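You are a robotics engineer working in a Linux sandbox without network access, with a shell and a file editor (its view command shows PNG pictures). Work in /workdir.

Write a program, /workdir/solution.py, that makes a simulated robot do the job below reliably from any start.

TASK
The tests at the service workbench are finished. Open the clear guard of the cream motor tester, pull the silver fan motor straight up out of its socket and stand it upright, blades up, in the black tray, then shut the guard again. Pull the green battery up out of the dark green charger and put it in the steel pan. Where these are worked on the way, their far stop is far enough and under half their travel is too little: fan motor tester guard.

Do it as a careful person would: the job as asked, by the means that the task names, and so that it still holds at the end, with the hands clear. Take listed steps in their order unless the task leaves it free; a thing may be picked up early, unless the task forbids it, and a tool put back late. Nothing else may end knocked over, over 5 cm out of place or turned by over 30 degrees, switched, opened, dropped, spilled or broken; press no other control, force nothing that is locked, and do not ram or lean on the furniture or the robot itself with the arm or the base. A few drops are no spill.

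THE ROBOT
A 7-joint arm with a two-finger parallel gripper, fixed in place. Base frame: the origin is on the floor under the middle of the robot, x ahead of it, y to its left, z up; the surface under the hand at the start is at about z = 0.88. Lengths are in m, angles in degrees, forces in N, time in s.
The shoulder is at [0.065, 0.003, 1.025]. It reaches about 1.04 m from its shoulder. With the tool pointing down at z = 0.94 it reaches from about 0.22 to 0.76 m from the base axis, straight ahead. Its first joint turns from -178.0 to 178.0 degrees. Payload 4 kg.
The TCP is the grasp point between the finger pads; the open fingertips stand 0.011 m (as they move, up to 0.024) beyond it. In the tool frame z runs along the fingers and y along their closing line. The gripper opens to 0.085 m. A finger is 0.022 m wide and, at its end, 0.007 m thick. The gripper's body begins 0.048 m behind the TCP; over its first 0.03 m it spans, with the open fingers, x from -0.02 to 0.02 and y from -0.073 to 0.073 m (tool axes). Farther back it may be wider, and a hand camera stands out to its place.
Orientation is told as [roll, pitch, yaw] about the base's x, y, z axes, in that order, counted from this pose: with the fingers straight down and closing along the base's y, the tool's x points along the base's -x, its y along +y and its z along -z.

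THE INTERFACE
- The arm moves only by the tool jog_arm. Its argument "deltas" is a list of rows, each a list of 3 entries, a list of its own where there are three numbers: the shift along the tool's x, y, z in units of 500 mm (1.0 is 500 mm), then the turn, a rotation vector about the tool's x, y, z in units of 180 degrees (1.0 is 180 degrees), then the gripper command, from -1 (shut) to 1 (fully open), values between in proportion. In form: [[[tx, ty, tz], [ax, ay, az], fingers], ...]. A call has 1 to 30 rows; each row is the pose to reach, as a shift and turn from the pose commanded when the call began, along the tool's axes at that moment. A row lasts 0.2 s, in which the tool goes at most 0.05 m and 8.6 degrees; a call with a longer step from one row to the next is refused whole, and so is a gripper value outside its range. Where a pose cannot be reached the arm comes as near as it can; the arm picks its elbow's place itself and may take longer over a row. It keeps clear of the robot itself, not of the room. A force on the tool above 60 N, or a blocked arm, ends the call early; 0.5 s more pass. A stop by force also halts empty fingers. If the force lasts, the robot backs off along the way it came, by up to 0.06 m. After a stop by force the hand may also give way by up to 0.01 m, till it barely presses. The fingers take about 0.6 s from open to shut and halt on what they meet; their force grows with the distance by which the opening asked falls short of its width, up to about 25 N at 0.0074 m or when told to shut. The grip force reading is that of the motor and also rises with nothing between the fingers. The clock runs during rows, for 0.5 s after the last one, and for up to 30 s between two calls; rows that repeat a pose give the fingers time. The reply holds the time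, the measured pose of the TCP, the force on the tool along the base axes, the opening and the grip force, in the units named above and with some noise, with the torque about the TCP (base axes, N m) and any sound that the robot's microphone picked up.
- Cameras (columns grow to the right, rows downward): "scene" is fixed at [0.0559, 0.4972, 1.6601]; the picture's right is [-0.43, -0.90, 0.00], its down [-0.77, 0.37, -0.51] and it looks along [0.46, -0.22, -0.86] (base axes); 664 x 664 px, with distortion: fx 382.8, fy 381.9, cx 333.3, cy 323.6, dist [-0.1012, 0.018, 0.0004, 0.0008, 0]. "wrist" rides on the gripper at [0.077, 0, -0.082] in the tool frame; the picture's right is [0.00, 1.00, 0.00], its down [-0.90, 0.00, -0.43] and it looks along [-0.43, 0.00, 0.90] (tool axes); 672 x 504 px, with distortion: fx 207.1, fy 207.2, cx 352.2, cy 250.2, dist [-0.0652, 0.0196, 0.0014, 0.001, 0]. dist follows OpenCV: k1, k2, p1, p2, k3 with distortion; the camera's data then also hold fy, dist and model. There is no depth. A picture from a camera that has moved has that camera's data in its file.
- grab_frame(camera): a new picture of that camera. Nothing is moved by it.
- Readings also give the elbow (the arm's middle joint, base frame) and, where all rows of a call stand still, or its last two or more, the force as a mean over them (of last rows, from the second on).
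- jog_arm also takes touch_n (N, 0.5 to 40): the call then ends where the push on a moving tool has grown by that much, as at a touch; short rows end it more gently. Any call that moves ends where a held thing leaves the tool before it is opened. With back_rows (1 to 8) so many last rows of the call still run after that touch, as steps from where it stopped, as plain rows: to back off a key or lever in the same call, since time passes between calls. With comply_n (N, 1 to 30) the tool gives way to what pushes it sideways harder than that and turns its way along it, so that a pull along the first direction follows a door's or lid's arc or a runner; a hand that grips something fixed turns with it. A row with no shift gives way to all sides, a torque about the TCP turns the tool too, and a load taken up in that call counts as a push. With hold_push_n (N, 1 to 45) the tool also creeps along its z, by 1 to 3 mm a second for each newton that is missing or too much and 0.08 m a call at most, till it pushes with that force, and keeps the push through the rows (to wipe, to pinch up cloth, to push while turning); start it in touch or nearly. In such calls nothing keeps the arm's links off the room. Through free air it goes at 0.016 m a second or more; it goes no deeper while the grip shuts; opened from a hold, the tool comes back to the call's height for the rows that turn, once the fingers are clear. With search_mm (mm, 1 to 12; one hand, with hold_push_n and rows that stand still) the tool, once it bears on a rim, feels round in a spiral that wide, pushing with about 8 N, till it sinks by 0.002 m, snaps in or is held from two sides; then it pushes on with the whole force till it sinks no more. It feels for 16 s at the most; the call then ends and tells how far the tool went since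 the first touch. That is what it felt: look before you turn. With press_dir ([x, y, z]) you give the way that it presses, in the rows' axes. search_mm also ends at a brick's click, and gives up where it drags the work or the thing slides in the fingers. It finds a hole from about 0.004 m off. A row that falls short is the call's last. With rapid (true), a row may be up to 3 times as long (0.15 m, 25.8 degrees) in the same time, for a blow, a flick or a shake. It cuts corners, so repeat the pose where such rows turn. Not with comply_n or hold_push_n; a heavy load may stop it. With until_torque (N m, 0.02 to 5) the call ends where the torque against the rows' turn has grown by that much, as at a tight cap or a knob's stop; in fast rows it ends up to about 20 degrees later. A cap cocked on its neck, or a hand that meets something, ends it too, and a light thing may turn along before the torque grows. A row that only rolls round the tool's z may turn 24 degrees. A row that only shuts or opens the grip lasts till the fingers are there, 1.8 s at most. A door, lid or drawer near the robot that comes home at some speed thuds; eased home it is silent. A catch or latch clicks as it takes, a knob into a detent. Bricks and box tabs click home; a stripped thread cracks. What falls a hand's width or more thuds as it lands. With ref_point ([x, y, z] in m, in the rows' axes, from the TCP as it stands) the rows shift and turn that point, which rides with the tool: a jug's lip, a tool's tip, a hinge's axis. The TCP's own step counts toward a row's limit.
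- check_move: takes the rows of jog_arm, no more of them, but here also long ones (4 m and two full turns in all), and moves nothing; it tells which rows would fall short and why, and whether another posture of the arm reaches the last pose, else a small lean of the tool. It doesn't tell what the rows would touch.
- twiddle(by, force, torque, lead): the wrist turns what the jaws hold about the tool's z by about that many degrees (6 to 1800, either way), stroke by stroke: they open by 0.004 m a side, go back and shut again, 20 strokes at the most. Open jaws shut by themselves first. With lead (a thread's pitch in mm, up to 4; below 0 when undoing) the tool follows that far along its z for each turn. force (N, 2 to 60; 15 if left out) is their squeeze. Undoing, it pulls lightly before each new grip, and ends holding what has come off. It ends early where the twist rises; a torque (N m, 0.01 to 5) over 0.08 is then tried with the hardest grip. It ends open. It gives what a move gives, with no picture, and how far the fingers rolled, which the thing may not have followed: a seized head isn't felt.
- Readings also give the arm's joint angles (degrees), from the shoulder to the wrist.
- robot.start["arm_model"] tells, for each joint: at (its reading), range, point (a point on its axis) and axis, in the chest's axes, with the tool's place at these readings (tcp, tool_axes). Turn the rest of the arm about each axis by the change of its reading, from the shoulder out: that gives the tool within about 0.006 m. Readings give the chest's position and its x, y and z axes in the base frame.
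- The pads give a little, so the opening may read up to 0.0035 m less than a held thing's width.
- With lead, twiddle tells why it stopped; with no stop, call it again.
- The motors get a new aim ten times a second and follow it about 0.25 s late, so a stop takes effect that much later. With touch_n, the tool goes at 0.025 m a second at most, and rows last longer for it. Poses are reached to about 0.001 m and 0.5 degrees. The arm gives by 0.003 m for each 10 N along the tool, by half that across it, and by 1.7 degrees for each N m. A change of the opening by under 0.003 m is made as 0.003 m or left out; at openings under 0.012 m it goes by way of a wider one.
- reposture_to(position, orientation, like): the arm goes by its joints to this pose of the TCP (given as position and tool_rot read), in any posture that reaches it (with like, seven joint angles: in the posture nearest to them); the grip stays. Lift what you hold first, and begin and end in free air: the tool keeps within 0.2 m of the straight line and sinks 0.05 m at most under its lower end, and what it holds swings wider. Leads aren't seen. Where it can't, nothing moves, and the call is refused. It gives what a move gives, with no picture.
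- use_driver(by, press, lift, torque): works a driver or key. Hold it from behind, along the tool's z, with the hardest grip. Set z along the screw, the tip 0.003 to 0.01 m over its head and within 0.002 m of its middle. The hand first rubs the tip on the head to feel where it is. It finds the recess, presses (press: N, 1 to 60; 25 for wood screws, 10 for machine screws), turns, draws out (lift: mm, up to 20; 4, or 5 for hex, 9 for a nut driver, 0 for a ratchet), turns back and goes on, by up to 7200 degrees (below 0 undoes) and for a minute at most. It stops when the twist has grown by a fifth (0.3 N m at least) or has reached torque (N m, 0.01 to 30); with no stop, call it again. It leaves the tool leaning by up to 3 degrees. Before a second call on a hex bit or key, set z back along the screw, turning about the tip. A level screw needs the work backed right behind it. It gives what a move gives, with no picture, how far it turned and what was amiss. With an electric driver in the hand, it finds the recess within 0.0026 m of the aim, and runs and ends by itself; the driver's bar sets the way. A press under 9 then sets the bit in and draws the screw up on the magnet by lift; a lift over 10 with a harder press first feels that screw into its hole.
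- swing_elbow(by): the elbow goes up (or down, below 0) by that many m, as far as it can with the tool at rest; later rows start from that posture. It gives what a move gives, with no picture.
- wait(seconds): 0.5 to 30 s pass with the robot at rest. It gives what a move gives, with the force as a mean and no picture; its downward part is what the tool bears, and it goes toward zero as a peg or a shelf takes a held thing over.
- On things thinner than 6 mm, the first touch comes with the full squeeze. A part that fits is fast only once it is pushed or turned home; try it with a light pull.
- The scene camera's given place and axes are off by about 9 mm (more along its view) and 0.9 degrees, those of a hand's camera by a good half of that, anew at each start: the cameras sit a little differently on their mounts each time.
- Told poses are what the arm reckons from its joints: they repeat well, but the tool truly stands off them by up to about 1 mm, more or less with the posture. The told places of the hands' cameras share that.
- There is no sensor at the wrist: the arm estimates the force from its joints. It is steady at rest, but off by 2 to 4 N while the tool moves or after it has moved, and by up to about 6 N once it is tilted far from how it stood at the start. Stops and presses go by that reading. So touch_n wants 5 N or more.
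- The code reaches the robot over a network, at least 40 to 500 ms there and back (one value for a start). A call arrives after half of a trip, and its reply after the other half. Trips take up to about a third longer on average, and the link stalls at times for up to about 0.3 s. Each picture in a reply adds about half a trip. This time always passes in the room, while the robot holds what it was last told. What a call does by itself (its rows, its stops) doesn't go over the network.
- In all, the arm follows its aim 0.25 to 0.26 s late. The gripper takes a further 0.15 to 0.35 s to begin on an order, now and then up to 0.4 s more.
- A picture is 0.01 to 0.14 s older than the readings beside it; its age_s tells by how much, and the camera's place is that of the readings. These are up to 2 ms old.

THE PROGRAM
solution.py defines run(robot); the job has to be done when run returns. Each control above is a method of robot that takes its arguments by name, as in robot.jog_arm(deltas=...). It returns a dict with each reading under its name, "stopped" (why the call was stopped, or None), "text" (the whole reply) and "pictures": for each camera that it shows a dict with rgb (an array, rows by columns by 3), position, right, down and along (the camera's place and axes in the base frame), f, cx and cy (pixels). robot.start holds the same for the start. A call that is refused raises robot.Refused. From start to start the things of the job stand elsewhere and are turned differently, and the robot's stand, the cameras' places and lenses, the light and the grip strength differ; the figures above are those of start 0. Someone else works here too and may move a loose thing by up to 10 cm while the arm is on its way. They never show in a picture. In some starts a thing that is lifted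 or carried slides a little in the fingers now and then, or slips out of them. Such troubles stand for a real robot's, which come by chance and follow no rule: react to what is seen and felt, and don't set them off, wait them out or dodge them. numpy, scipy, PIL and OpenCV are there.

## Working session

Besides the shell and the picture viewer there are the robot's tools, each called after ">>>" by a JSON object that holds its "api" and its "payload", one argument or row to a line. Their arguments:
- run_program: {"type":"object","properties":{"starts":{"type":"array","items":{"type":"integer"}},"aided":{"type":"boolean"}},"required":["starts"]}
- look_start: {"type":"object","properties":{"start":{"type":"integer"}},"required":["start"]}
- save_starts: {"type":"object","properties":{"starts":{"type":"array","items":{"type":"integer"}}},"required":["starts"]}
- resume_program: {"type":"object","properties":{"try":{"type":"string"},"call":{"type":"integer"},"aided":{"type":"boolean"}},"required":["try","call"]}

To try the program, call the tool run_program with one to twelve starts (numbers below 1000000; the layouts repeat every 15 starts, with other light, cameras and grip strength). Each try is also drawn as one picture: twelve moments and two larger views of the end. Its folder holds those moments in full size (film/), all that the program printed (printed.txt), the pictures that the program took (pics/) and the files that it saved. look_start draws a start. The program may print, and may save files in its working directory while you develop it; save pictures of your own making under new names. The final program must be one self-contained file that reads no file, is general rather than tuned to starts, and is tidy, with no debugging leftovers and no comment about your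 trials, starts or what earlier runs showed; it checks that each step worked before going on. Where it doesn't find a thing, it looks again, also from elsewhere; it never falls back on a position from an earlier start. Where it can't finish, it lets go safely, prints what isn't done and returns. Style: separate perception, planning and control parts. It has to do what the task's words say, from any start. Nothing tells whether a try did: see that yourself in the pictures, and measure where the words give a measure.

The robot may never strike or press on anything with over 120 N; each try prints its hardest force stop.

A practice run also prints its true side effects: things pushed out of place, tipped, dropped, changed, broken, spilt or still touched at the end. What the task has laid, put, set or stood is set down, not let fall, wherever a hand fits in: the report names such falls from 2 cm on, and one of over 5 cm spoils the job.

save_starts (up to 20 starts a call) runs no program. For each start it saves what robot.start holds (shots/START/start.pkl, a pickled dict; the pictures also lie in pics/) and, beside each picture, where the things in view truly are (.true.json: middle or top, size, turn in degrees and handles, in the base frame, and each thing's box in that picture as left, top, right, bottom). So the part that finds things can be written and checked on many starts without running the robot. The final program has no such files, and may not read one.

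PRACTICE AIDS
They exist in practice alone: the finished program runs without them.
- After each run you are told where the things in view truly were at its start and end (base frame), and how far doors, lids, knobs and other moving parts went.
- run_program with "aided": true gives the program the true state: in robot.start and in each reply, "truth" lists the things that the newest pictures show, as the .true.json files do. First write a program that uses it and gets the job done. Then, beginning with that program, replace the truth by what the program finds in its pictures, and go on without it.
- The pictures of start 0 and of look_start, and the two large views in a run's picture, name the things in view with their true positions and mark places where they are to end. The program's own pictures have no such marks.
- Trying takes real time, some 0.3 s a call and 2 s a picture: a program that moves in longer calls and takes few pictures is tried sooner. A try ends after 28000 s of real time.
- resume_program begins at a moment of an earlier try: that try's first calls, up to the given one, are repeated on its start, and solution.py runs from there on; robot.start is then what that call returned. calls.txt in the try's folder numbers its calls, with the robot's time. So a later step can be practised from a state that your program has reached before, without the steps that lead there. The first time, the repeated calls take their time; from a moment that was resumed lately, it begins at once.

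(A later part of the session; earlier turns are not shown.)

```bash
cd /workdir && ls src dev && cat src/p0_common.py src/p1_perception.py
```

```text
dev:
aided_job.py
base.py
c1.png
c1.py
c2.png
cam.py
crop.py
data.py
e1.py
e2.py
e3.py
iktest.py
layouts.py
m1.png
m2.png
m3.png
m4.png
mk_aided.sh
model3.py
mont.py
plantest.py
pt.py
r1.py
show.py
show2.py
summ.py
summ.txt
t1.py
t2.py
v.png
x1.py

src:
p0_common.py
p1_perception.py
p2_planning.py
p3_control.py
"""Clear the service workbench: fan motor into the black tray, battery into the steel pan.

Parts: geometry and the things' dimensions, perception, planning, control, and the job.
Lengths are in m and angles in degrees.
"""
import itertools
from dataclasses import dataclass

import cv2
import numpy as np
from scipy import ndimage
from scipy.spatial.transform import Rotation

# ======================================================================================
# Geometry and the dimensions of the things
# ======================================================================================

X, Y, Z = np.eye(3)
BENCH_Z = 0.88

# The tester's frame lies on the bench under the socket, with x from its front to its back.
DECK_Z = 0.05
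HINGE = np.array([0.106, 0.0, 0.100])
HANDLE = np.array([-0.136, 0.0, 0.112])
HANDLE_THICKNESS = 0.011
GUARD_OPEN = 95.0

MOTOR_SIZE = np.array([0.074, 0.074, 0.050])
FAN_RADIUS = 0.064
FAN_Z = 0.066
BATTERY_SIZE = np.array([0.076, 0.048, 0.050])
BAY_Z = 0.035
TRAY_SIZE = np.array([0.160, 0.114, 0.041])
PAN_SIZE = np.array([0.240, 0.160, 0.055])
FLOOR_Z = 0.004


class Unfinished(Exception):
    """A step of the job cannot be completed."""


def rot(axis, angle):
    return Rotation.from_rotvec(np.radians(angle) * axis).as_matrix()


def wrap(angle, period=360.0):
    return (angle + period / 2) % period - period / 2


@dataclass
class Frame:
    """A position with three axes (the columns of R), in the robot's base frame."""
    p: np.ndarray
    R: np.ndarray

    @staticmethod
    def upright(x, y, z, yaw):
        return Frame(np.array([x, y, z], float), rot(Z, yaw))

    @property
    def yaw(self):
        return float(np.degrees(np.arctan2(self.R[1, 0], self.R[0, 0])))

    def at(self, local):
        return self.p + np.asarray(local) @ self.R.T

    def local(self, points):
        return (np.asarray(points) - self.p) @ self.R

    def __matmul__(self, other):
        return Frame(self.at(other.p), self.R @ other.R)

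    def inverse(self):
        return Frame(-self.p @ self.R, self.R.T)

    def shifted(self, shift):
        return Frame(self.p + shift, self.R)

    def backed(self, distance):
        """The same frame, drawn back along its own z."""
        return self.shifted(-distance * self.R[:, 2])

    def turn_to(self, other):
        """The rotation vector, in this frame's axes and in degrees, that leads to other."""
        return Rotation.from_matrix(self.R.T @ other.R).as_rotvec(degrees=True)

    def towards(self, other, part):
        turn = Rotation.from_rotvec(part * self.turn_to(other), degrees=True).as_matrix()
        return Frame(self.p + part * (other.p - self.p), self.R @ turn)


def swung(tester, angle):
    """The frame that rides with the guard; it is the tester's own when the guard is shut."""
    return tester @ Frame(HINGE - rot(Y, angle) @ HINGE, rot(Y, angle))


# ======================================================================================
# Perception
# ======================================================================================

# Warmth, greenness and lightness, as log ratios to the bench's wood: usual values and spreads.
COLOURS = {
    "wood": ((0.0, 0.0, 0.0), (0.20, 0.08, 0.55)),
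    "cream": ((-0.46, 0.0, 0.45), (0.17, 0.08, 0.35)),
    "steel": ((-0.52, -0.03, 0.10), (0.17, 0.06, 0.65)),
    "black": ((-0.56, -0.04, -1.30), (0.22, 0.09, 0.85)),
    "display": ((-0.70, 0.25, -2.00), (0.45, 0.40, 0.80)),
    "key": ((-0.75, 0.55, 0.10), (0.50, 0.35, 0.60)),
    "brass": ((0.60, 0.25, 0.20), (0.55, 0.25, 0.60)),
    "charger": ((-0.53, 0.07, -0.75), (0.15, 0.06, 0.50)),
    "battery": ((-0.66, 0.125, -0.40), (0.12, 0.05, 0.55)),
    "hub": ((-0.46, -0.02, -0.80), (0.22, 0.09, 0.45)),
    "blade": ((-0.44, 0.0, 0.05), (0.17, 0.07, 0.45)),
}
BLURS = (1.0, 2.0, 3.5)

# Which of x, y, z and the turns about them are unknown.
FIXED = np.zeros(6)
ON_A_LEVEL = np.array([1.0, 1, 0, 0, 0, 1])
ANYHOW = np.ones(6)


@dataclass
class Model:
    """What a thing looks like, sampled in its own frame."""
    edges: np.ndarray    # rows of a point, a direction and the normals of the two faces there
    patches: np.ndarray  # rows of a point, a normal and the index of a colour

    def __add__(self, other):
        return Model(np.vstack([self.edges, other.edges]), np.vstack([self.patches, other.patches]))

    def placed(self, frame):
        edges, patches = self.edges @ frame.R.T, self.patches.copy()
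        edges[:, 0] += frame.p
        patches[:, :3], patches[:, 3:6] = frame.at(patches[:, :3]), patches[:, 3:6] @ frame.R.T
        return Model(edges, patches)

    def where(self, test):
        return Model(self.edges[test(self.edges[:, 0])], self.patches[test(self.patches[:, :3])])

    @property
    def radius(self):
        return np.linalg.norm(self.edges[:, 0], axis=1).mean()


def rectangle(x0, x1, y0, y1, z):
    return np.array([[x0, y0, z], [x1, y0, z], [x1, y1, z], [x0, y1, z]])


def centred(length, width, z):
    return rectangle(-length / 2, length / 2, -width / 2, width / 2, z)


def circle(radius, z, count=10):
    return np.array([rot(Z, 360 * k / count) @ [radius, 0, z] for k in range(count)])


def spread_over(corners, counts):
    """A grid of points inside a four-sided face."""
    u, v = [part.reshape(-1, 1) for part in np.meshgrid(*[(np.arange(n) + 0.5) / n for n in counts])]
    a, b, c, d = corners
    return (1 - v) * (a + u * (b - a)) + v * (d + u * (c - d))


def painted(points, colour, normal=Z):
    rows = [[*point, *normal, list(COLOURS).index(colour)] for point in points]
    return Model(np.empty((0, 4, 3)), np.array(rows))


def outline(top, bottom=None, spacing=0.012, rounding=0.0):
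    """The edges of a convex solid between two level polygons, or of one flat polygon."""
    bottom = top - 1e-4 * Z if bottom is None else bottom
    sides = np.cross(np.roll(top, -1, axis=0) - top, top - bottom)
    sides /= np.linalg.norm(sides, axis=1, keepdims=True)
    rows = []
    for k, side in enumerate(sides):
        after = (k + 1) % len(top)
        for a, b, other in ((top[k], top[after], Z), (bottom[k], bottom[after], -Z),
                            (top[k], bottom[k], sides[k - 1])):
            length = np.linalg.norm(b - a)
            count = round((length - 2 * rounding) / spacing)
            for place in rounding + (np.arange(count) + 0.5) / max(count, 1) * (length - 2 * rounding):
                rows.append([a + place / length * (b - a), (b - a) / length, side, other])
    return Model(np.array(rows), np.empty((0, 7)))


def block(x0, x1, y0, y1, z0, z1, colour, counts, spacing=0.012):
    top = rectangle(x0, x1, y0, y1, z1)
    return outline(top, top - max(z1 - z0, 1e-4) * Z, spacing) + painted(spread_over(top, counts), colour)


def surroundings(length, width):
    corners = centred(length, width, 0.0)
    return painted(np.linspace(corners, np.roll(corners, 1, axis=0), 4, endpoint=False).reshape(-1, 3), "wood")


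def tester_model():
    deck = outline(rectangle(-0.2085, 0.1285, -0.1285, 0.1285, DECK_Z - 0.002), spacing=0.016, rounding=0.012)
    return (deck.where(lambda p: p[:, 0] < 0.1)
            + painted(spread_over(rectangle(-0.203, -0.187, -0.125, 0.125, DECK_Z), (1, 8)), "cream")
            + painted(spread_over(rectangle(-0.155, -0.06, -0.12, 0.12, DECK_Z), (2, 6)), "cream")
            + block(-0.184, -0.156, 0.010, 0.110, DECK_Z, DECK_Z, "display", (2, 6), 0.007)
            + block(-0.181, -0.159, -0.060, -0.020, DECK_Z, DECK_Z + 0.006, "key", (2, 3), 0.008)
            + block(-0.188, -0.152, -0.111, -0.089, DECK_Z, DECK_Z + 0.007, "key", (3, 2), 0.008))


def charger_model():
    top = rectangle(-0.105, 0.055, -0.165, 0.042, BAY_Z)
    model = outline(top, top - BAY_Z * Z, 0.016, 0.008) + painted(spread_over(top, (4, 6)), "charger")
    model += block(-0.063, -0.027, -0.161, -0.139, BAY_Z, BAY_Z + 0.007, "key", (3, 2), 0.008)
    for y in (0.0, -0.078):
        model += block(-0.096, -0.076, y - 0.023, y + 0.023, BAY_Z, BAY_Z, "display", (1, 3), 0.008)
    return model + surroundings(0.21, 0.26).placed(Frame.upright(-0.025, -0.06, 0, 0))


def tray_model():
    rim = centred(0.159, 0.113, TRAY_SIZE[2])
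    return (outline(rim, centred(0.150, 0.104, 0), 0.008, 0.012)
            + painted(spread_over(rim, (7, 5)), "black") + surroundings(0.21, 0.165))


def pan_model():
    rim = centred(0.251, 0.171, PAN_SIZE[2])
    return (outline(rim, spacing=0.012, rounding=0.02)
            + outline(centred(0.235, 0.155, PAN_SIZE[2]), spacing=0.024, rounding=0.02)
            + painted(spread_over(rim, (7, 5)), "steel") + surroundings(0.31, 0.23))


def battery_model():
    """About the battery's middle."""
    half = BATTERY_SIZE / 2
    model = outline(centred(*2 * half[:2] - 0.002, half[2] - 0.001), centred(*2 * half[:2] - 0.002, 0.001 - half[2]),
                    0.008, 0.005)
    for axis, side in itertools.product(range(3), (-1, 1)):
        face = np.roll(centred(2, 2, side), axis + 1, axis=1) * half
        model += painted(spread_over(face, (4, 4)), "battery", side * np.eye(3)[axis])
    return model


def fan_model():
    """About the middle of the blades."""
    model = outline(circle(0.014, 0.007), circle(0.014, 0.0), 0.008) + painted(circle(0.007, 0.007), "hub")
    blade = block(0.016, 0.062, -0.014, 0.014, 0.0, 0.0, "blade", (3, 2), 0.009).where(lambda p: p[:, 0] > 0.02)
    for k in range(5):
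        model += blade.placed(Frame.upright(0, 0, 0, 72 * k))
    return model


MODELS = {"tester": tester_model(), "charger": charger_model(), "tray": tray_model(), "pan": pan_model(),
          "battery": battery_model(), "fan": fan_model()}


class Camera:
    """Holds how a camera sits off the place that is told for it."""

    def __init__(self, shift, turn):
        self.doubt = np.repeat([shift, np.radians(turn)], 3)
        self.offset = np.zeros(6)


class View:
    """An undistorted picture with maps of its colours and edges."""

    def __init__(self, picture, camera, lowest_row=None):
        self.camera = camera
        axes = np.array([picture["right"], picture["down"], picture["along"]]).T
        self.told = Frame(np.array(picture["position"]), Rotation.from_matrix(axes).as_matrix())
        lens = np.array([[picture["f"], 0, picture["cx"]], [0, picture["fy"], picture["cy"]], [0, 0, 1]])
        self.lens = lens + [[0, 0, 30], [0, 0, 30], [0, 0, 0]]
        height, width = picture["rgb"].shape[:2]
        x, y = cv2.initUndistortRectifyMap(lens, np.array(picture["dist"]), None, self.lens,
                                           (width + 60, height + 60), cv2.CV_32FC1)
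        seen = (x > 2) & (x < width - 3) & (y > 2) & (y < (lowest_row or height - 3))
        seen[[0, -1]], seen[:, [0, -1]] = False, False
        self.seen = seen[..., None].astype(np.float32)
        self.rgb = cv2.remap(picture["rgb"].astype(np.float32), x, y, cv2.INTER_LINEAR,
                             borderMode=cv2.BORDER_REPLICATE)
        self.colours = self._colour_maps()
        self.gradient, self.edges = self._edge_maps()

    def _colour_maps(self):
        red, green, blue = np.log(cv2.GaussianBlur(self.rgb, (0, 0), 1.0) + 8).transpose(2, 0, 1)
        tone = np.dstack([red - blue, green - (red + blue) / 2, green])
        wood = (red - blue > 0.42) & (red - green > 0.12) & (green > 3.6)
        tone -= np.median(tone[wood], axis=0) if wood.sum() > 2000 else np.float32([0.65, 0.05, 4.7])
        maps = [1 / (1 + (((tone - np.float32(usual)) / np.float32(spread)) ** 2).sum(axis=2) ** 2 / 2)
                for usual, spread in COLOURS.values()]
        return (2 * np.dstack(maps) - 1) * self.seen

    def _edge_maps(self):
        """The gradient of each channel, and edge directions as doubled angles at several blurs."""
        soft = cv2.GaussianBlur(np.sqrt(self.rgb + 8), (0, 0), 0.8)
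        gx, gy = (cv2.Sobel(soft, -1, dx, 1 - dx, scale=1 / 8) * self.seen for dx in (1, 0))
        doubled = np.dstack([(gy * gy - gx * gx).sum(axis=2), -2 * (gx * gy).sum(axis=2)])
        doubled /= np.linalg.norm(doubled, axis=2, keepdims=True) + 0.06
        return np.stack([gx, gy], axis=3), [cv2.GaussianBlur(doubled, (0, 0), blur) * blur ** 0.6 * self.seen
                                            for blur in BLURS]

    def frame(self, change=0.0):
        offset = self.camera.offset + change
        return self.told @ Frame(offset[:3], Rotation.from_rotvec(offset[3:]).as_matrix())

    def project(self, points, change=0.0):
        ray = self.frame(change).local(points) @ self.lens.T
        return ray[..., :2] / np.maximum(ray[..., 2:], 0.01)

    def _pixels(self, rays):
        depth = np.maximum(rays[:, 2], 0.01)
        u, v = rays[:, 0] / depth, rays[:, 1] / depth
        height, width = self.seen.shape[:2]
        index = np.clip(v + 0.5, 0, height - 1).astype(int) * width + np.clip(u + 0.5, 0, width - 1).astype(int)
        return u, v, index * (rays[:, 2] > 0.01)

    def rate(self, model, p, R, level=None):
        """How well the model's colours, and its edges at a level of blur, fit in many poses."""
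        frame = self.frame()
        to_image = self.lens @ frame.R.T
        turn, shift = np.float32(to_image @ R), np.float32((p - frame.p) @ to_image.T)[..., None]
        eye = np.float32(np.einsum("nij,ni->nj", R, frame.p - p))
        points, normals, colours = np.split(np.float32(model.patches), [3, 6], axis=1)
        shown = eye @ normals.T > (points * normals).sum(axis=1)
        index = self._pixels(turn @ points.T + shift)[2]
        fit = self.colours.reshape(-1)[index * len(COLOURS) + colours.T.astype(int)]
        colour = (fit * shown).sum(axis=1) / np.maximum(shown.sum(axis=1), 1)
        if level is None:
            return colour
        points, directions = np.float32(model.edges[:, :2]).transpose(1, 0, 2)
        shown = on_outline(model.edges, eye)
        u, v, index = self._pixels(turn @ points.T + shift)
        along = turn @ directions.T
        du, dv = along[:, 0] - u * along[:, 2], along[:, 1] - v * along[:, 2]
        edge = self.edges[level].reshape(-1, 2)[index]
        fit = (edge[..., 0] * (du * du - dv * dv) + edge[..., 1] * 2 * du * dv) / (du * du + dv * dv + 1e-9)
        return (colour + (fit * shown).sum(axis=1) / np.maximum(shown.sum(axis=1), 1)) / 2

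    def nearest_edges(self, model, pose, reach):
        """For the outline's points: the normals in the picture, the edges' pixels and their trust."""
        edges = model.edges[on_outline(model.edges, pose.local(self.frame().p)[None])[0]]
        pixels = self.project(pose.at(edges[:, 0]))
        normals = (self.project(pose.at(edges[:, 0] + 0.001 * edges[:, 1])) - pixels) @ [[0, 1], [-1, 0]]
        normals /= np.linalg.norm(normals, axis=1, keepdims=True) + 1e-9
        steps = np.arange(-reach, reach + 0.1, 0.25)
        line = np.float32(pixels[:, None] + steps[:, None] * normals[:, None])
        gradient = np.stack([cv2.remap(self.gradient[..., k].copy(), line, None, cv2.INTER_CUBIC)
                             for k in (0, 1)], axis=3)
        strength = np.linalg.norm((gradient * normals[:, None, None]).sum(axis=3), axis=2)
        peak = strength > np.maximum(np.roll(strength, 1, axis=1), np.roll(strength, -1, axis=1))
        peak[:, [0, -1]] = False
        best = np.argmax(strength * peak / (1 + (steps / reach) ** 2), axis=1)
        found = (strength * peak)[np.arange(len(best)), best]
        return edges[:, 0], normals, line[np.arange(len(best)), best], found ** 2 / (found ** 2 + 0.1)


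def on_outline(edges, eyes):
    """Which edge points have just one of their two faces turned to each eye."""
    facing = [eyes @ edges[:, k].T > (edges[:, 0] * edges[:, k]).sum(axis=1) for k in (2, 3)]
    return facing[0] ^ facing[1]


def rate(model, views, p, R, level=None):
    parts = np.array_split(np.arange(len(p)), 1 + len(p) // 2000)
    return np.concatenate([np.mean([view.rate(model, p[k], R[k], level) for view in views], axis=0)
                           for k in parts])


def quality(model, views, pose):
    return rate(model, views, pose.p[None], pose.R[None], 0)[0]


def search(model, views, p, R, freedom, random):
    """Climb from the most promising of many seed poses to the pose that fits the views best."""
    score = rate(model, views, p, R)
    tries = int(4 * freedom.sum())
    for count, stride, level in ((300, 0.008, 2), (200, 0.006, 2), (120, 0.005, 2), (70, 0.004, 1), (40, 0.003, 1),
                                 (25, 0.002, 1), (15, 0.002, 0), (10, 0.001, 0), (10, 0.001, 0)):
        best = np.argsort(-score)[:count]
        steps = random.normal(size=(len(best), tries, 6)) * freedom * np.repeat([stride, stride / model.radius], 3)
        steps[:, 0] = 0
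        p = (p[best, None] + steps[..., :3]).reshape(-1, 3)
        R = Rotation.from_rotvec(steps[..., 3:].reshape(-1, 3)).as_matrix() @ np.repeat(R[best], tries, axis=0)
        score = rate(model, views, p, R, level)
        winners = score.reshape(-1, tries).argmax(axis=1) + tries * np.arange(len(best))
        p, R, score = p[winners], R[winners], score[winners]
    return Frame(p[score.argmax()], R[score.argmax()])


def adjust(model, views, pose, freedom, camera=None, reaches=(3, 3, 2, 2)):
    """Fit the pose to the edges to a fraction of a pixel, and with it a camera's offset."""
    def moved(change):
        return Frame(pose.p + change[:3], Rotation.from_rotvec(change[3:6]).as_matrix() @ pose.R)

    def misses(change):
        return np.concatenate([((view.project(moved(change).at(points), change[6:]) - pixels) * normals).sum(axis=1)
                               for view, (points, normals, pixels, _) in zip(views, matches)])

    doubt = np.concatenate([freedom * np.repeat([0.01, 0.1], 3), camera.doubt if camera else FIXED])
    free = np.flatnonzero(doubt)
    for reach in reaches:
        matches = [view.nearest_edges(model, pose, reach) for view in views]
        trust, miss = np.concatenate([match[3] for match in matches]), misses(np.zeros(12))
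        slopes = np.array([(misses(1e-5 * np.eye(12)[k]) - miss) / 1e-5 for k in free]).T * doubt[free]
        so_far = np.concatenate([FIXED, camera.offset if camera else FIXED])[free] / doubt[free]
        step = np.zeros(len(free))
        for _ in range(4):
            weights = trust / (1 + ((miss + slopes @ step) / (reach / 3)) ** 2)
            step = -np.linalg.solve(slopes.T * weights @ slopes + np.eye(len(free)),
                                    slopes.T * weights @ miss + so_far)
        change = np.zeros(12)
        change[free] = step * doubt[free]
        pose = moved(change)
        if camera:
            camera.offset += change[6:]
    return pose
```

```bash
cd /workdir && cat src/p2_planning.py src/p3_control.py
```

```text
# ======================================================================================
# Planning
# ======================================================================================

FINGERS_DOWN = np.diag([1.0, -1.0, -1.0])
MAST = np.array([-0.055, 0.165])
HAND_CAMERA = np.array([0.077, 0.0, -0.082])
MOTOR_TIP = 5.0

# Balls (x, y, z, radius) in the tool frame that cover the hand, its cameras and its fingers.
HAND_BALLS = np.array(
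    [[0, 0, -z, 0.047] for z in (0.16, 0.21, 0.26)]
    + [[0, 0, -0.115, 0.042], [-0.040, 0, -0.122, 0.016], [0.088, 0, -0.092, 0.024]]
    + [[0.066, y, -0.150, 0.024] for y in (-0.03, 0.03)]
    + [[0, y, -0.075, 0.018] for y in (-0.056, 0, 0.056)])
FINGER_BALLS = np.array([[0, side * y, z, 0.016] for side in (-1, 0, 1)
                         for y, z in ((0.042, 0.008), (0.050, -0.020), (0.060, -0.045))])
LINK_RADIUS = 0.06


def leaning(heading, lean, roll=0.0):
    """Tool axes with the fingers leaning from straight down towards heading, camera on top."""
    return rot(Z, heading) @ rot(Y, -lean) @ FINGERS_DOWN @ rot(Z, roll)


class Kinematics:
    """The arm's kinematics, for many postures at once."""

    def __init__(self, start):
        model = start["arm_model"]
        chest = Frame(np.array(start["chest position"]), np.array(start["chest axes"]).T)
        self.rest = np.array(model["at"])
        self.low, self.high = np.array(model["range"]).T
        self.points = chest.at(model["point"])
        axes = np.array(model["axis"]) @ chest.R.T
        self.axes = axes / np.linalg.norm(axes, axis=1, keepdims=True)
        self.skew = np.cross(np.eye(3), self.axes[:, None])
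        self.tcp = chest.at(model["tcp"])
        self.tool_axes = Rotation.from_matrix(chest.R @ np.array(model["tool_axes"]).T).as_matrix()

    def forward(self, q):
        """The tool's position and axes, and the joints' points and axes."""
        angle = np.radians(q - self.rest)[..., None, None]
        turns = np.eye(3) + np.sin(angle) * self.skew + (1 - np.cos(angle)) * (self.skew @ self.skew)
        R, t = np.broadcast_to(np.eye(3), (len(q), 3, 3)), np.zeros((len(q), 3))
        points, axes = np.empty((2, len(q), 7, 3))
        for i in range(7):
            points[:, i], axes[:, i] = R @ self.points[i] + t, R @ self.axes[i]
            R = R @ turns[:, i]
            t = points[:, i] - R @ self.points[i]
        return R @ self.tcp + t, R @ self.tool_axes, points, axes

    def pose(self, q):
        p, R = self.forward(q[None])[:2]
        return Frame(p[0], R[0])

    def solve(self, q, p, R, rounds, mobility=1.0):
        """Move by least joint motion, as the arm does. Gives postures, misses and agility."""
        for _ in range(rounds):
            tcp, tool, points, axes = self.forward(q)
            turn = Rotation.from_matrix(R @ tool.transpose(0, 2, 1)).as_rotvec()
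            error = np.concatenate([p - tcp, 0.3 * turn], axis=1)
            miss = np.linalg.norm(error, axis=1)
            error *= (0.12 / np.maximum(miss, 0.12))[:, None]
            JT = np.concatenate([np.cross(axes, tcp[:, None] - points), 0.3 * axes], axis=2) * mobility
            JJT = JT.transpose(0, 2, 1) @ JT
            q = q + np.degrees(JT @ np.linalg.solve(JJT + 2e-4 * np.eye(6), error[..., None]))[..., 0]
        return q, miss, np.sqrt(np.abs(np.linalg.eigvalsh(JJT)[:, 0]))

    def postures(self, poses, swivels=(-40.0, 0.0, 40.0)):
        """Elbow-up postures that reach the poses, with the index of the pose for each."""
        index = np.repeat(np.arange(len(poses)), len(swivels))
        p, R = np.array([f.p for f in poses])[index], np.array([f.R for f in poses])[index]
        wrist = p - 0.3 * R[:, :, 2] - self.points[0]
        q = np.tile([0.0, 20.0, 0.0, 90.0, 0.0, 60.0, 0.0], (len(p), 1))
        q[:, 2] = np.tile(swivels, len(poses))
        q[:, 0] = np.degrees(np.arctan2(wrist[:, 1], wrist[:, 0])) + 0.8 * q[:, 2]
        q, miss, _ = self.solve(q, p, R, 30, mobility=np.array([1, 1, 0, 1, 1, 1, 1])[:, None])
        flipped = q * [1, 1, 1, 1, 1, -1, 1] + [0, 0, 0, 0, 180, 0, 180]
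        q, index = wrap(np.vstack([q, flipped])), np.tile(index, 2)
        good = (np.tile(miss, 2) < 0.002) & (self.joint_room(q) > 0)
        return q[good], index[good]

    def joint_room(self, q):
        return np.minimum(q - self.low, self.high - q).min(axis=1)


@dataclass
class Box:
    frame: Frame
    half: np.ndarray

    @staticmethod
    def within(frame, low, high):
        low, high = np.array(low), np.array(high)
        return Box(Frame(frame.at((low + high) / 2), frame.R), (high - low) / 2)

    @staticmethod
    def standing(frame, size):
        return Box.within(frame, size * [-0.5, -0.5, 0], size * [0.5, 0.5, 1])

    def distance(self, points):
        outside = np.abs(self.frame.local(points)) - self.half
        return np.linalg.norm(np.maximum(outside, 0), axis=-1) + np.minimum(outside.max(axis=-1), 0)


@dataclass
class Option:
    """One way to do a step: tool poses to pass, and how much less it is liked than the best."""
    poses: list
    cost: float = 0.0
    detail: object = None


class Planner:
    """Chooses postures and ways that keep clear of joint limits, singularities and obstacles."""

    def __init__(self, start):
        self.kinematics = Kinematics(start)
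        self.scene_camera = np.array(start["pictures"]["scene"]["position"])
        self.random = np.random.default_rng(0)

    def clearance(self, q, obstacles, balls):
        """The least gap between the arm with these tool balls and the obstacles or the robot."""
        tcp, tool, joints, _ = self.kinematics.forward(q)
        parts = np.array([0.35, 0.7, 1.0])[:, None]
        links = [joints[:, [a]] + parts * (joints[:, [b]] - joints[:, [a]]) for a, b in ((1, 3), (3, 5))]
        centres = np.concatenate(links + [tcp[:, None] + balls[:, :3] @ tool.transpose(0, 2, 1)], axis=1)
        radii = np.concatenate([np.full(6, LINK_RADIUS), balls[:, 3]])
        gap = np.minimum(centres[..., 2] - BENCH_Z, np.linalg.norm(centres[..., :2] - MAST, axis=-1) - 0.035)
        gap = np.minimum(gap, np.linalg.norm(centres - self.scene_camera, axis=-1) - 0.08)
        for obstacle in obstacles:
            gap = np.minimum(gap, obstacle.distance(centres))
        hand = centres[:, 5:]
        column = hand - joints[:, [1]]
        column[..., 2] = np.maximum(column[..., 2], 0)
        own = np.minimum(np.linalg.norm(column, axis=-1),
                         np.linalg.norm(hand[:, :, None] - links[0][:, None, :2], axis=-1).min(axis=2))
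        gap[:, 5:] = np.minimum(gap[:, 5:], own - 0.07)
        return (gap - radii).min(axis=1)

    def choose(self, options, obstacles, now, stay=False):
        """The best option and the posture to begin it in; with stay, that is the present one."""
        if stay:
            q, index = np.tile(now, (len(options), 1)), np.arange(len(options))
        else:
            q, index = self.kinematics.postures([option.poses[0] for option in options])
        if not len(q):
            raise Unfinished("it is out of reach")
        p = np.array([[f.p for f in option.poses] for option in options])[index]
        R = np.array([[f.R for f in option.poses] for option in options])[index]
        first, safety = q, np.ones(len(q))
        for k in range(p.shape[1]):
            q, miss, agility = self.kinematics.solve(q, p[:, k], R[:, k], 5)
            safety = np.minimum.reduce([
                safety, (0.004 - miss) / 0.002, (self.kinematics.joint_room(q) - 3) / 15,
                (agility - 0.015) / 0.045, self.clearance(q, obstacles, HAND_BALLS) / 0.025])
        cost = np.array([option.cost for option in options])[index]
        cost += np.abs(first - now).max(axis=1) / 1500 + np.abs(first[:, 2]) / 800
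        best = np.argmax(np.where(safety > 0, np.sqrt(np.abs(safety)) - cost, -np.inf))
        self.safety = safety[best]
        if safety[best] <= 0:
            raise Unfinished("there is no clear way for the arm")
        return options[index[best]], first[best]

    def route(self, now, goal, obstacles):
        """Postures to pass on a clear way through joint space from now to goal."""
        balls = np.vstack([HAND_BALLS, FINGER_BALLS])
        parts = np.linspace(0, 1, 16)[:, None]
        wanted = np.minimum(self.clearance(np.array([now, goal]), obstacles, balls) - 0.005, 0.05)
        spread = np.linspace(0, 1, 160)[:, None] * [50, 45, 40, 45, 50, 60, 60]
        for _ in range(5):
            via = (now + goal) / 2 + spread * self.random.normal(size=spread.shape)
            via = np.clip(via, self.kinematics.low + 5, self.kinematics.high - 5)
            lack = np.zeros(len(via))
            for end, room in zip((now, goal), wanted):
                way = end + parts * (via[:, None] - end)
                gap = self.clearance(way.reshape(-1, 7), obstacles, balls).reshape(len(via), -1)
                lack = np.maximum(lack, (np.minimum(room + 0.15 * parts.T, 0.05) - gap).max(axis=1))
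            if (lack <= 0).any():
                length = np.linalg.norm(via - now, axis=1) + np.linalg.norm(via - goal, axis=1)
                best = np.argmin(np.where(lack <= 0, length, np.inf))
                return [via[best], goal] if best else [goal]
        raise Unfinished("there is no clear way for the arm")

    def hops(self, now, goal):
        """Split a straight way in joint space until the tool runs nearly straight in each part."""
        tcp = self.kinematics.forward(np.linspace(now, goal, 9))[0]
        off = tcp - np.linspace(tcp[0], tcp[-1], 9)
        if np.linalg.norm(off, axis=1).max() < 0.08 and tcp[:, 2].min() > tcp[[0, -1], 2].min() - 0.02:
            return [goal]
        middle = (now + goal) / 2
        return self.hops(now, middle) + self.hops(middle, goal)


def line(start, end, count):
    return [start.towards(end, k / count) for k in range(1, count + 1)]


def tester_obstacles(tester, guard_angle):
    guard = swung(tester, guard_angle)
    return [Box.within(tester, [-0.208, -0.128, 0], [0.128, 0.128, DECK_Z]),
            Box.within(tester, [-0.19, -0.115, 0], [-0.15, -0.02, DECK_Z + 0.012]),
            Box.within(guard, [-0.105, -0.105, DECK_Z], [0.105, 0.105, 0.156]),
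            Box.within(guard, [-0.142, -0.056, 0.106], [-0.105, 0.056, 0.118])]


def handle_pose(tester, angle, style):
    """The tool's pose for holding the handle bar; the bar rolls between the pads on the arc."""
    lean_shut, lean_open, skew, roll = style
    lean = lean_shut + (lean_open - lean_shut) * angle / GUARD_OPEN
    R = tester.R @ rot(Y, -lean) @ rot(X, skew) @ FINGERS_DOWN @ rot(Z, roll)
    return Frame(swung(tester, angle).at(HANDLE), R).backed(0.003)


def guard_options(tester, start, end):
    """Ways to take the handle at one angle of the guard and swing it to another."""
    options = []
    for style in itertools.product((35, 50, 60), (45, 55), (-25, -12, 0, 12, 25), (-90, 90)):
        arc = [handle_pose(tester, angle, style) for angle in np.linspace(start, end, 9)]
        cost = abs(style[0] - 50) / 300 + abs(style[1] - 45) / 200 + abs(style[2]) / 500
        options.append(Option([arc[0].backed(0.13)] + arc + [arc[-1].backed(0.13)], cost, style))
    return options


def carry(start, end, long_way, timing):
    """Poses of a carried thing: it goes straight and turns about the vertical only."""
    turn = wrap(end.yaw - start.yaw)
    turn -= long_way * np.sign(turn) * 360
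    parts = np.linspace(0, 1, 13)[1:]
    return [Frame(start.p + part * (end.p - start.p), rot(Z, turn * part ** timing) @ start.R) for part in parts]



def look_options(point, distance, headings=range(0, 360, 30)):
    """Poses from which the hand camera sees the point above the fingers."""
    options = []
    for heading, lean in itertools.product(headings, (-10, 5, 20, 35)):
        R = leaning(heading, lean)
        pose = Frame(point - R @ (HAND_CAMERA + distance * Z), R)
        options.append(Option([pose], abs(lean) / 300))
    return options


def before_motor(motor, distance, height, lean):
    """A tool pose that faces the motor's front, with the fingers level with each other."""
    return motor @ Frame(np.array([-distance, 0.0, height]), leaning(0, lean))


def motor_approach(motor):
    """From above down to the grasp: the fingers under the blades, the palm just short of them."""
    steps = [(0.125, 0.18, 55), (0.105, 0.07, 60), (0.068, 0.037, 64), (0.0255, 0.032, 64)]
    return [before_motor(motor, *step) for step in steps]


def motor_retreat(motor):
    """Out between the blades and the tray's rim, and then up."""
    steps = [(0.070, 0.0565, 60), (0.105, 0.080, 58), (0.110, 0.22, 50)]
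    return [before_motor(motor, *step) for step in steps]


def tipped(motor, angle):
    """The motor's frame when it is tipped on its far bottom edge."""
    edge = np.array([MOTOR_SIZE[0] / 2, 0.0, 0.0])
    return motor @ Frame(edge - rot(Y, angle) @ edge, rot(Y, angle))


def motor_places(tray):
    """Places in the tray for the motor, with room for the hand on the near side."""
    for side, turn in itertools.product((0, 90, 180, 270), (-8, 0, 8)):
        along = side % 180 == 0
        place = tray @ Frame.upright(0, 0, FLOOR_Z, side) @ Frame.upright(0.02 if along else 0.004, 0, 0, turn)
        yield place, 0.5 * along + abs(turn) / 100


def motor_delivery(motor, grip, tray, lead=()):
    """Ways to bring the lifted motor into the tray; grip is the tool's pose in its frame."""
    options = []
    for (place, cost), long_way, timing in itertools.product(motor_places(tray), (0, 1), (0.5, 1, 2)):
        over = place.shifted((motor.p[2] - place.p[2]) * Z)
        down = tipped(place, MOTOR_TIP) @ grip
        poses = [f @ grip for f in carry(motor, over, long_way, timing)] + [down] + motor_retreat(place)
        options.append(Option(list(lead) + poses, cost + 0.1 * long_way + 0.02 * (timing != 1), place))
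    return options


def battery_grasps(battery):
    """Tool poses for holding the battery across its narrow side, with their costs."""
    for heading, lean in itertools.product((0, 180), (-25, -12, 0, 12, 25)):
        yield battery @ Frame(0.036 * Z, leaning(heading, lean)), abs(lean) / 200


def battery_delivery(battery, grip, pan, lead=(), cost=0.0):
    """Ways to bring the lifted battery into the pan; grip is the tool's pose in its frame."""
    options = []
    for turn in range(-120, 121, 30):
        place = Frame.upright(*pan.p[:2], pan.p[2] + FLOOR_Z, battery.yaw + turn)
        over = place.shifted((battery.p[2] - place.p[2]) * Z)
        poses = [f @ grip for f in carry(battery, over, 0, 1)] + [place @ grip, (place @ grip).shifted(0.2 * Z)]
        options.append(Option(list(lead) + poses, cost + abs(turn) / 1000, place))
    return options
# ======================================================================================
# Control
# ======================================================================================

FULL_OPENING = 0.085
READING_ZERO = np.diag([-1.0, 1.0, -1.0])


class Arm:
    """Sends tool poses to the robot and keeps track of what is commanded."""

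    def __init__(self, robot):
        self.robot = robot
        self.width = FULL_OPENING
        self._take(robot.start)

    def _take(self, reply, commanded=None):
        self.reply = reply
        turn = Rotation.from_euler("xyz", reply["tool_rot"], degrees=True).as_matrix()
        self.pose = Frame(np.array(reply["position"]), turn @ READING_ZERO)
        self.commanded = commanded or self.pose
        self.joints = np.array(reply["joint angles"])
        self.opening = reply["opening"]
        self.force = np.array(reply.get("mean force", reply["force"]))

    def _send(self, poses, bound=False, **manner):
        """Run one row for each pose. True if the last one was reached without a stop."""
        base, fingers = self.commanded, 2 * self.width / FULL_OPENING - 1
        rows = [[(base.local(f.p) / 0.5).tolist(), (base.turn_to(f) / 180).tolist(), fingers] for f in poses]
        reply = self.robot.jog_arm(deltas=rows, **manner)
        done = not reply["stopped"] and "out of reach" not in reply["text"]
        self._take(reply, poses[-1] if done and bound else None)
        return done

    def follow(self, poses, step=0.03, bound=False, **manner):
        """Pass through the poses, easing in and out. bound: the hand holds a fixed thing."""
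        way = [self.commanded] + list(poses)
        legs = [max(np.linalg.norm(b.p - a.p) / step, np.linalg.norm(a.turn_to(b)) / 7, 1e-6)
                for a, b in zip(way, way[1:])]
        marks = np.concatenate([[0], np.cumsum(legs)])
        speeds = np.ones(int(np.ceil(marks[-1])) + 1)
        speeds[[0, -1]] = 0.5
        places = np.interp(np.cumsum(speeds) / speeds.sum() * marks[-1], marks, np.arange(len(way)))
        leg = np.minimum(places.astype(int), len(legs) - 1)
        rows = [way[k].towards(way[k + 1], place - k) for k, place in zip(leg, places)]
        calls = np.array_split(np.arange(len(rows)), int(np.ceil(len(rows) / 30)))
        return all(self._send([rows[i] for i in call], bound, **manner) for call in calls)

    def feel(self, pose, force=7.0):
        """Creep to the pose. True if something was touched on the way."""
        return not self.follow([pose], step=0.004, touch_n=force)

    def set_fingers(self, width, bound=False):
        self.width = width
        self._send([self.commanded], bound)

    def reposture(self, pose, joints):
        angles = Rotation.from_matrix(pose.R @ READING_ZERO).as_euler("xyz", degrees=True)
        self._take(self.robot.reposture_to(position=pose.p.tolist(), orientation=angles.tolist(),
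                                           like=joints.tolist()))
        return not self.reply["stopped"]

    def rest(self):
        self._take(self.robot.wait(seconds=0.5))
```

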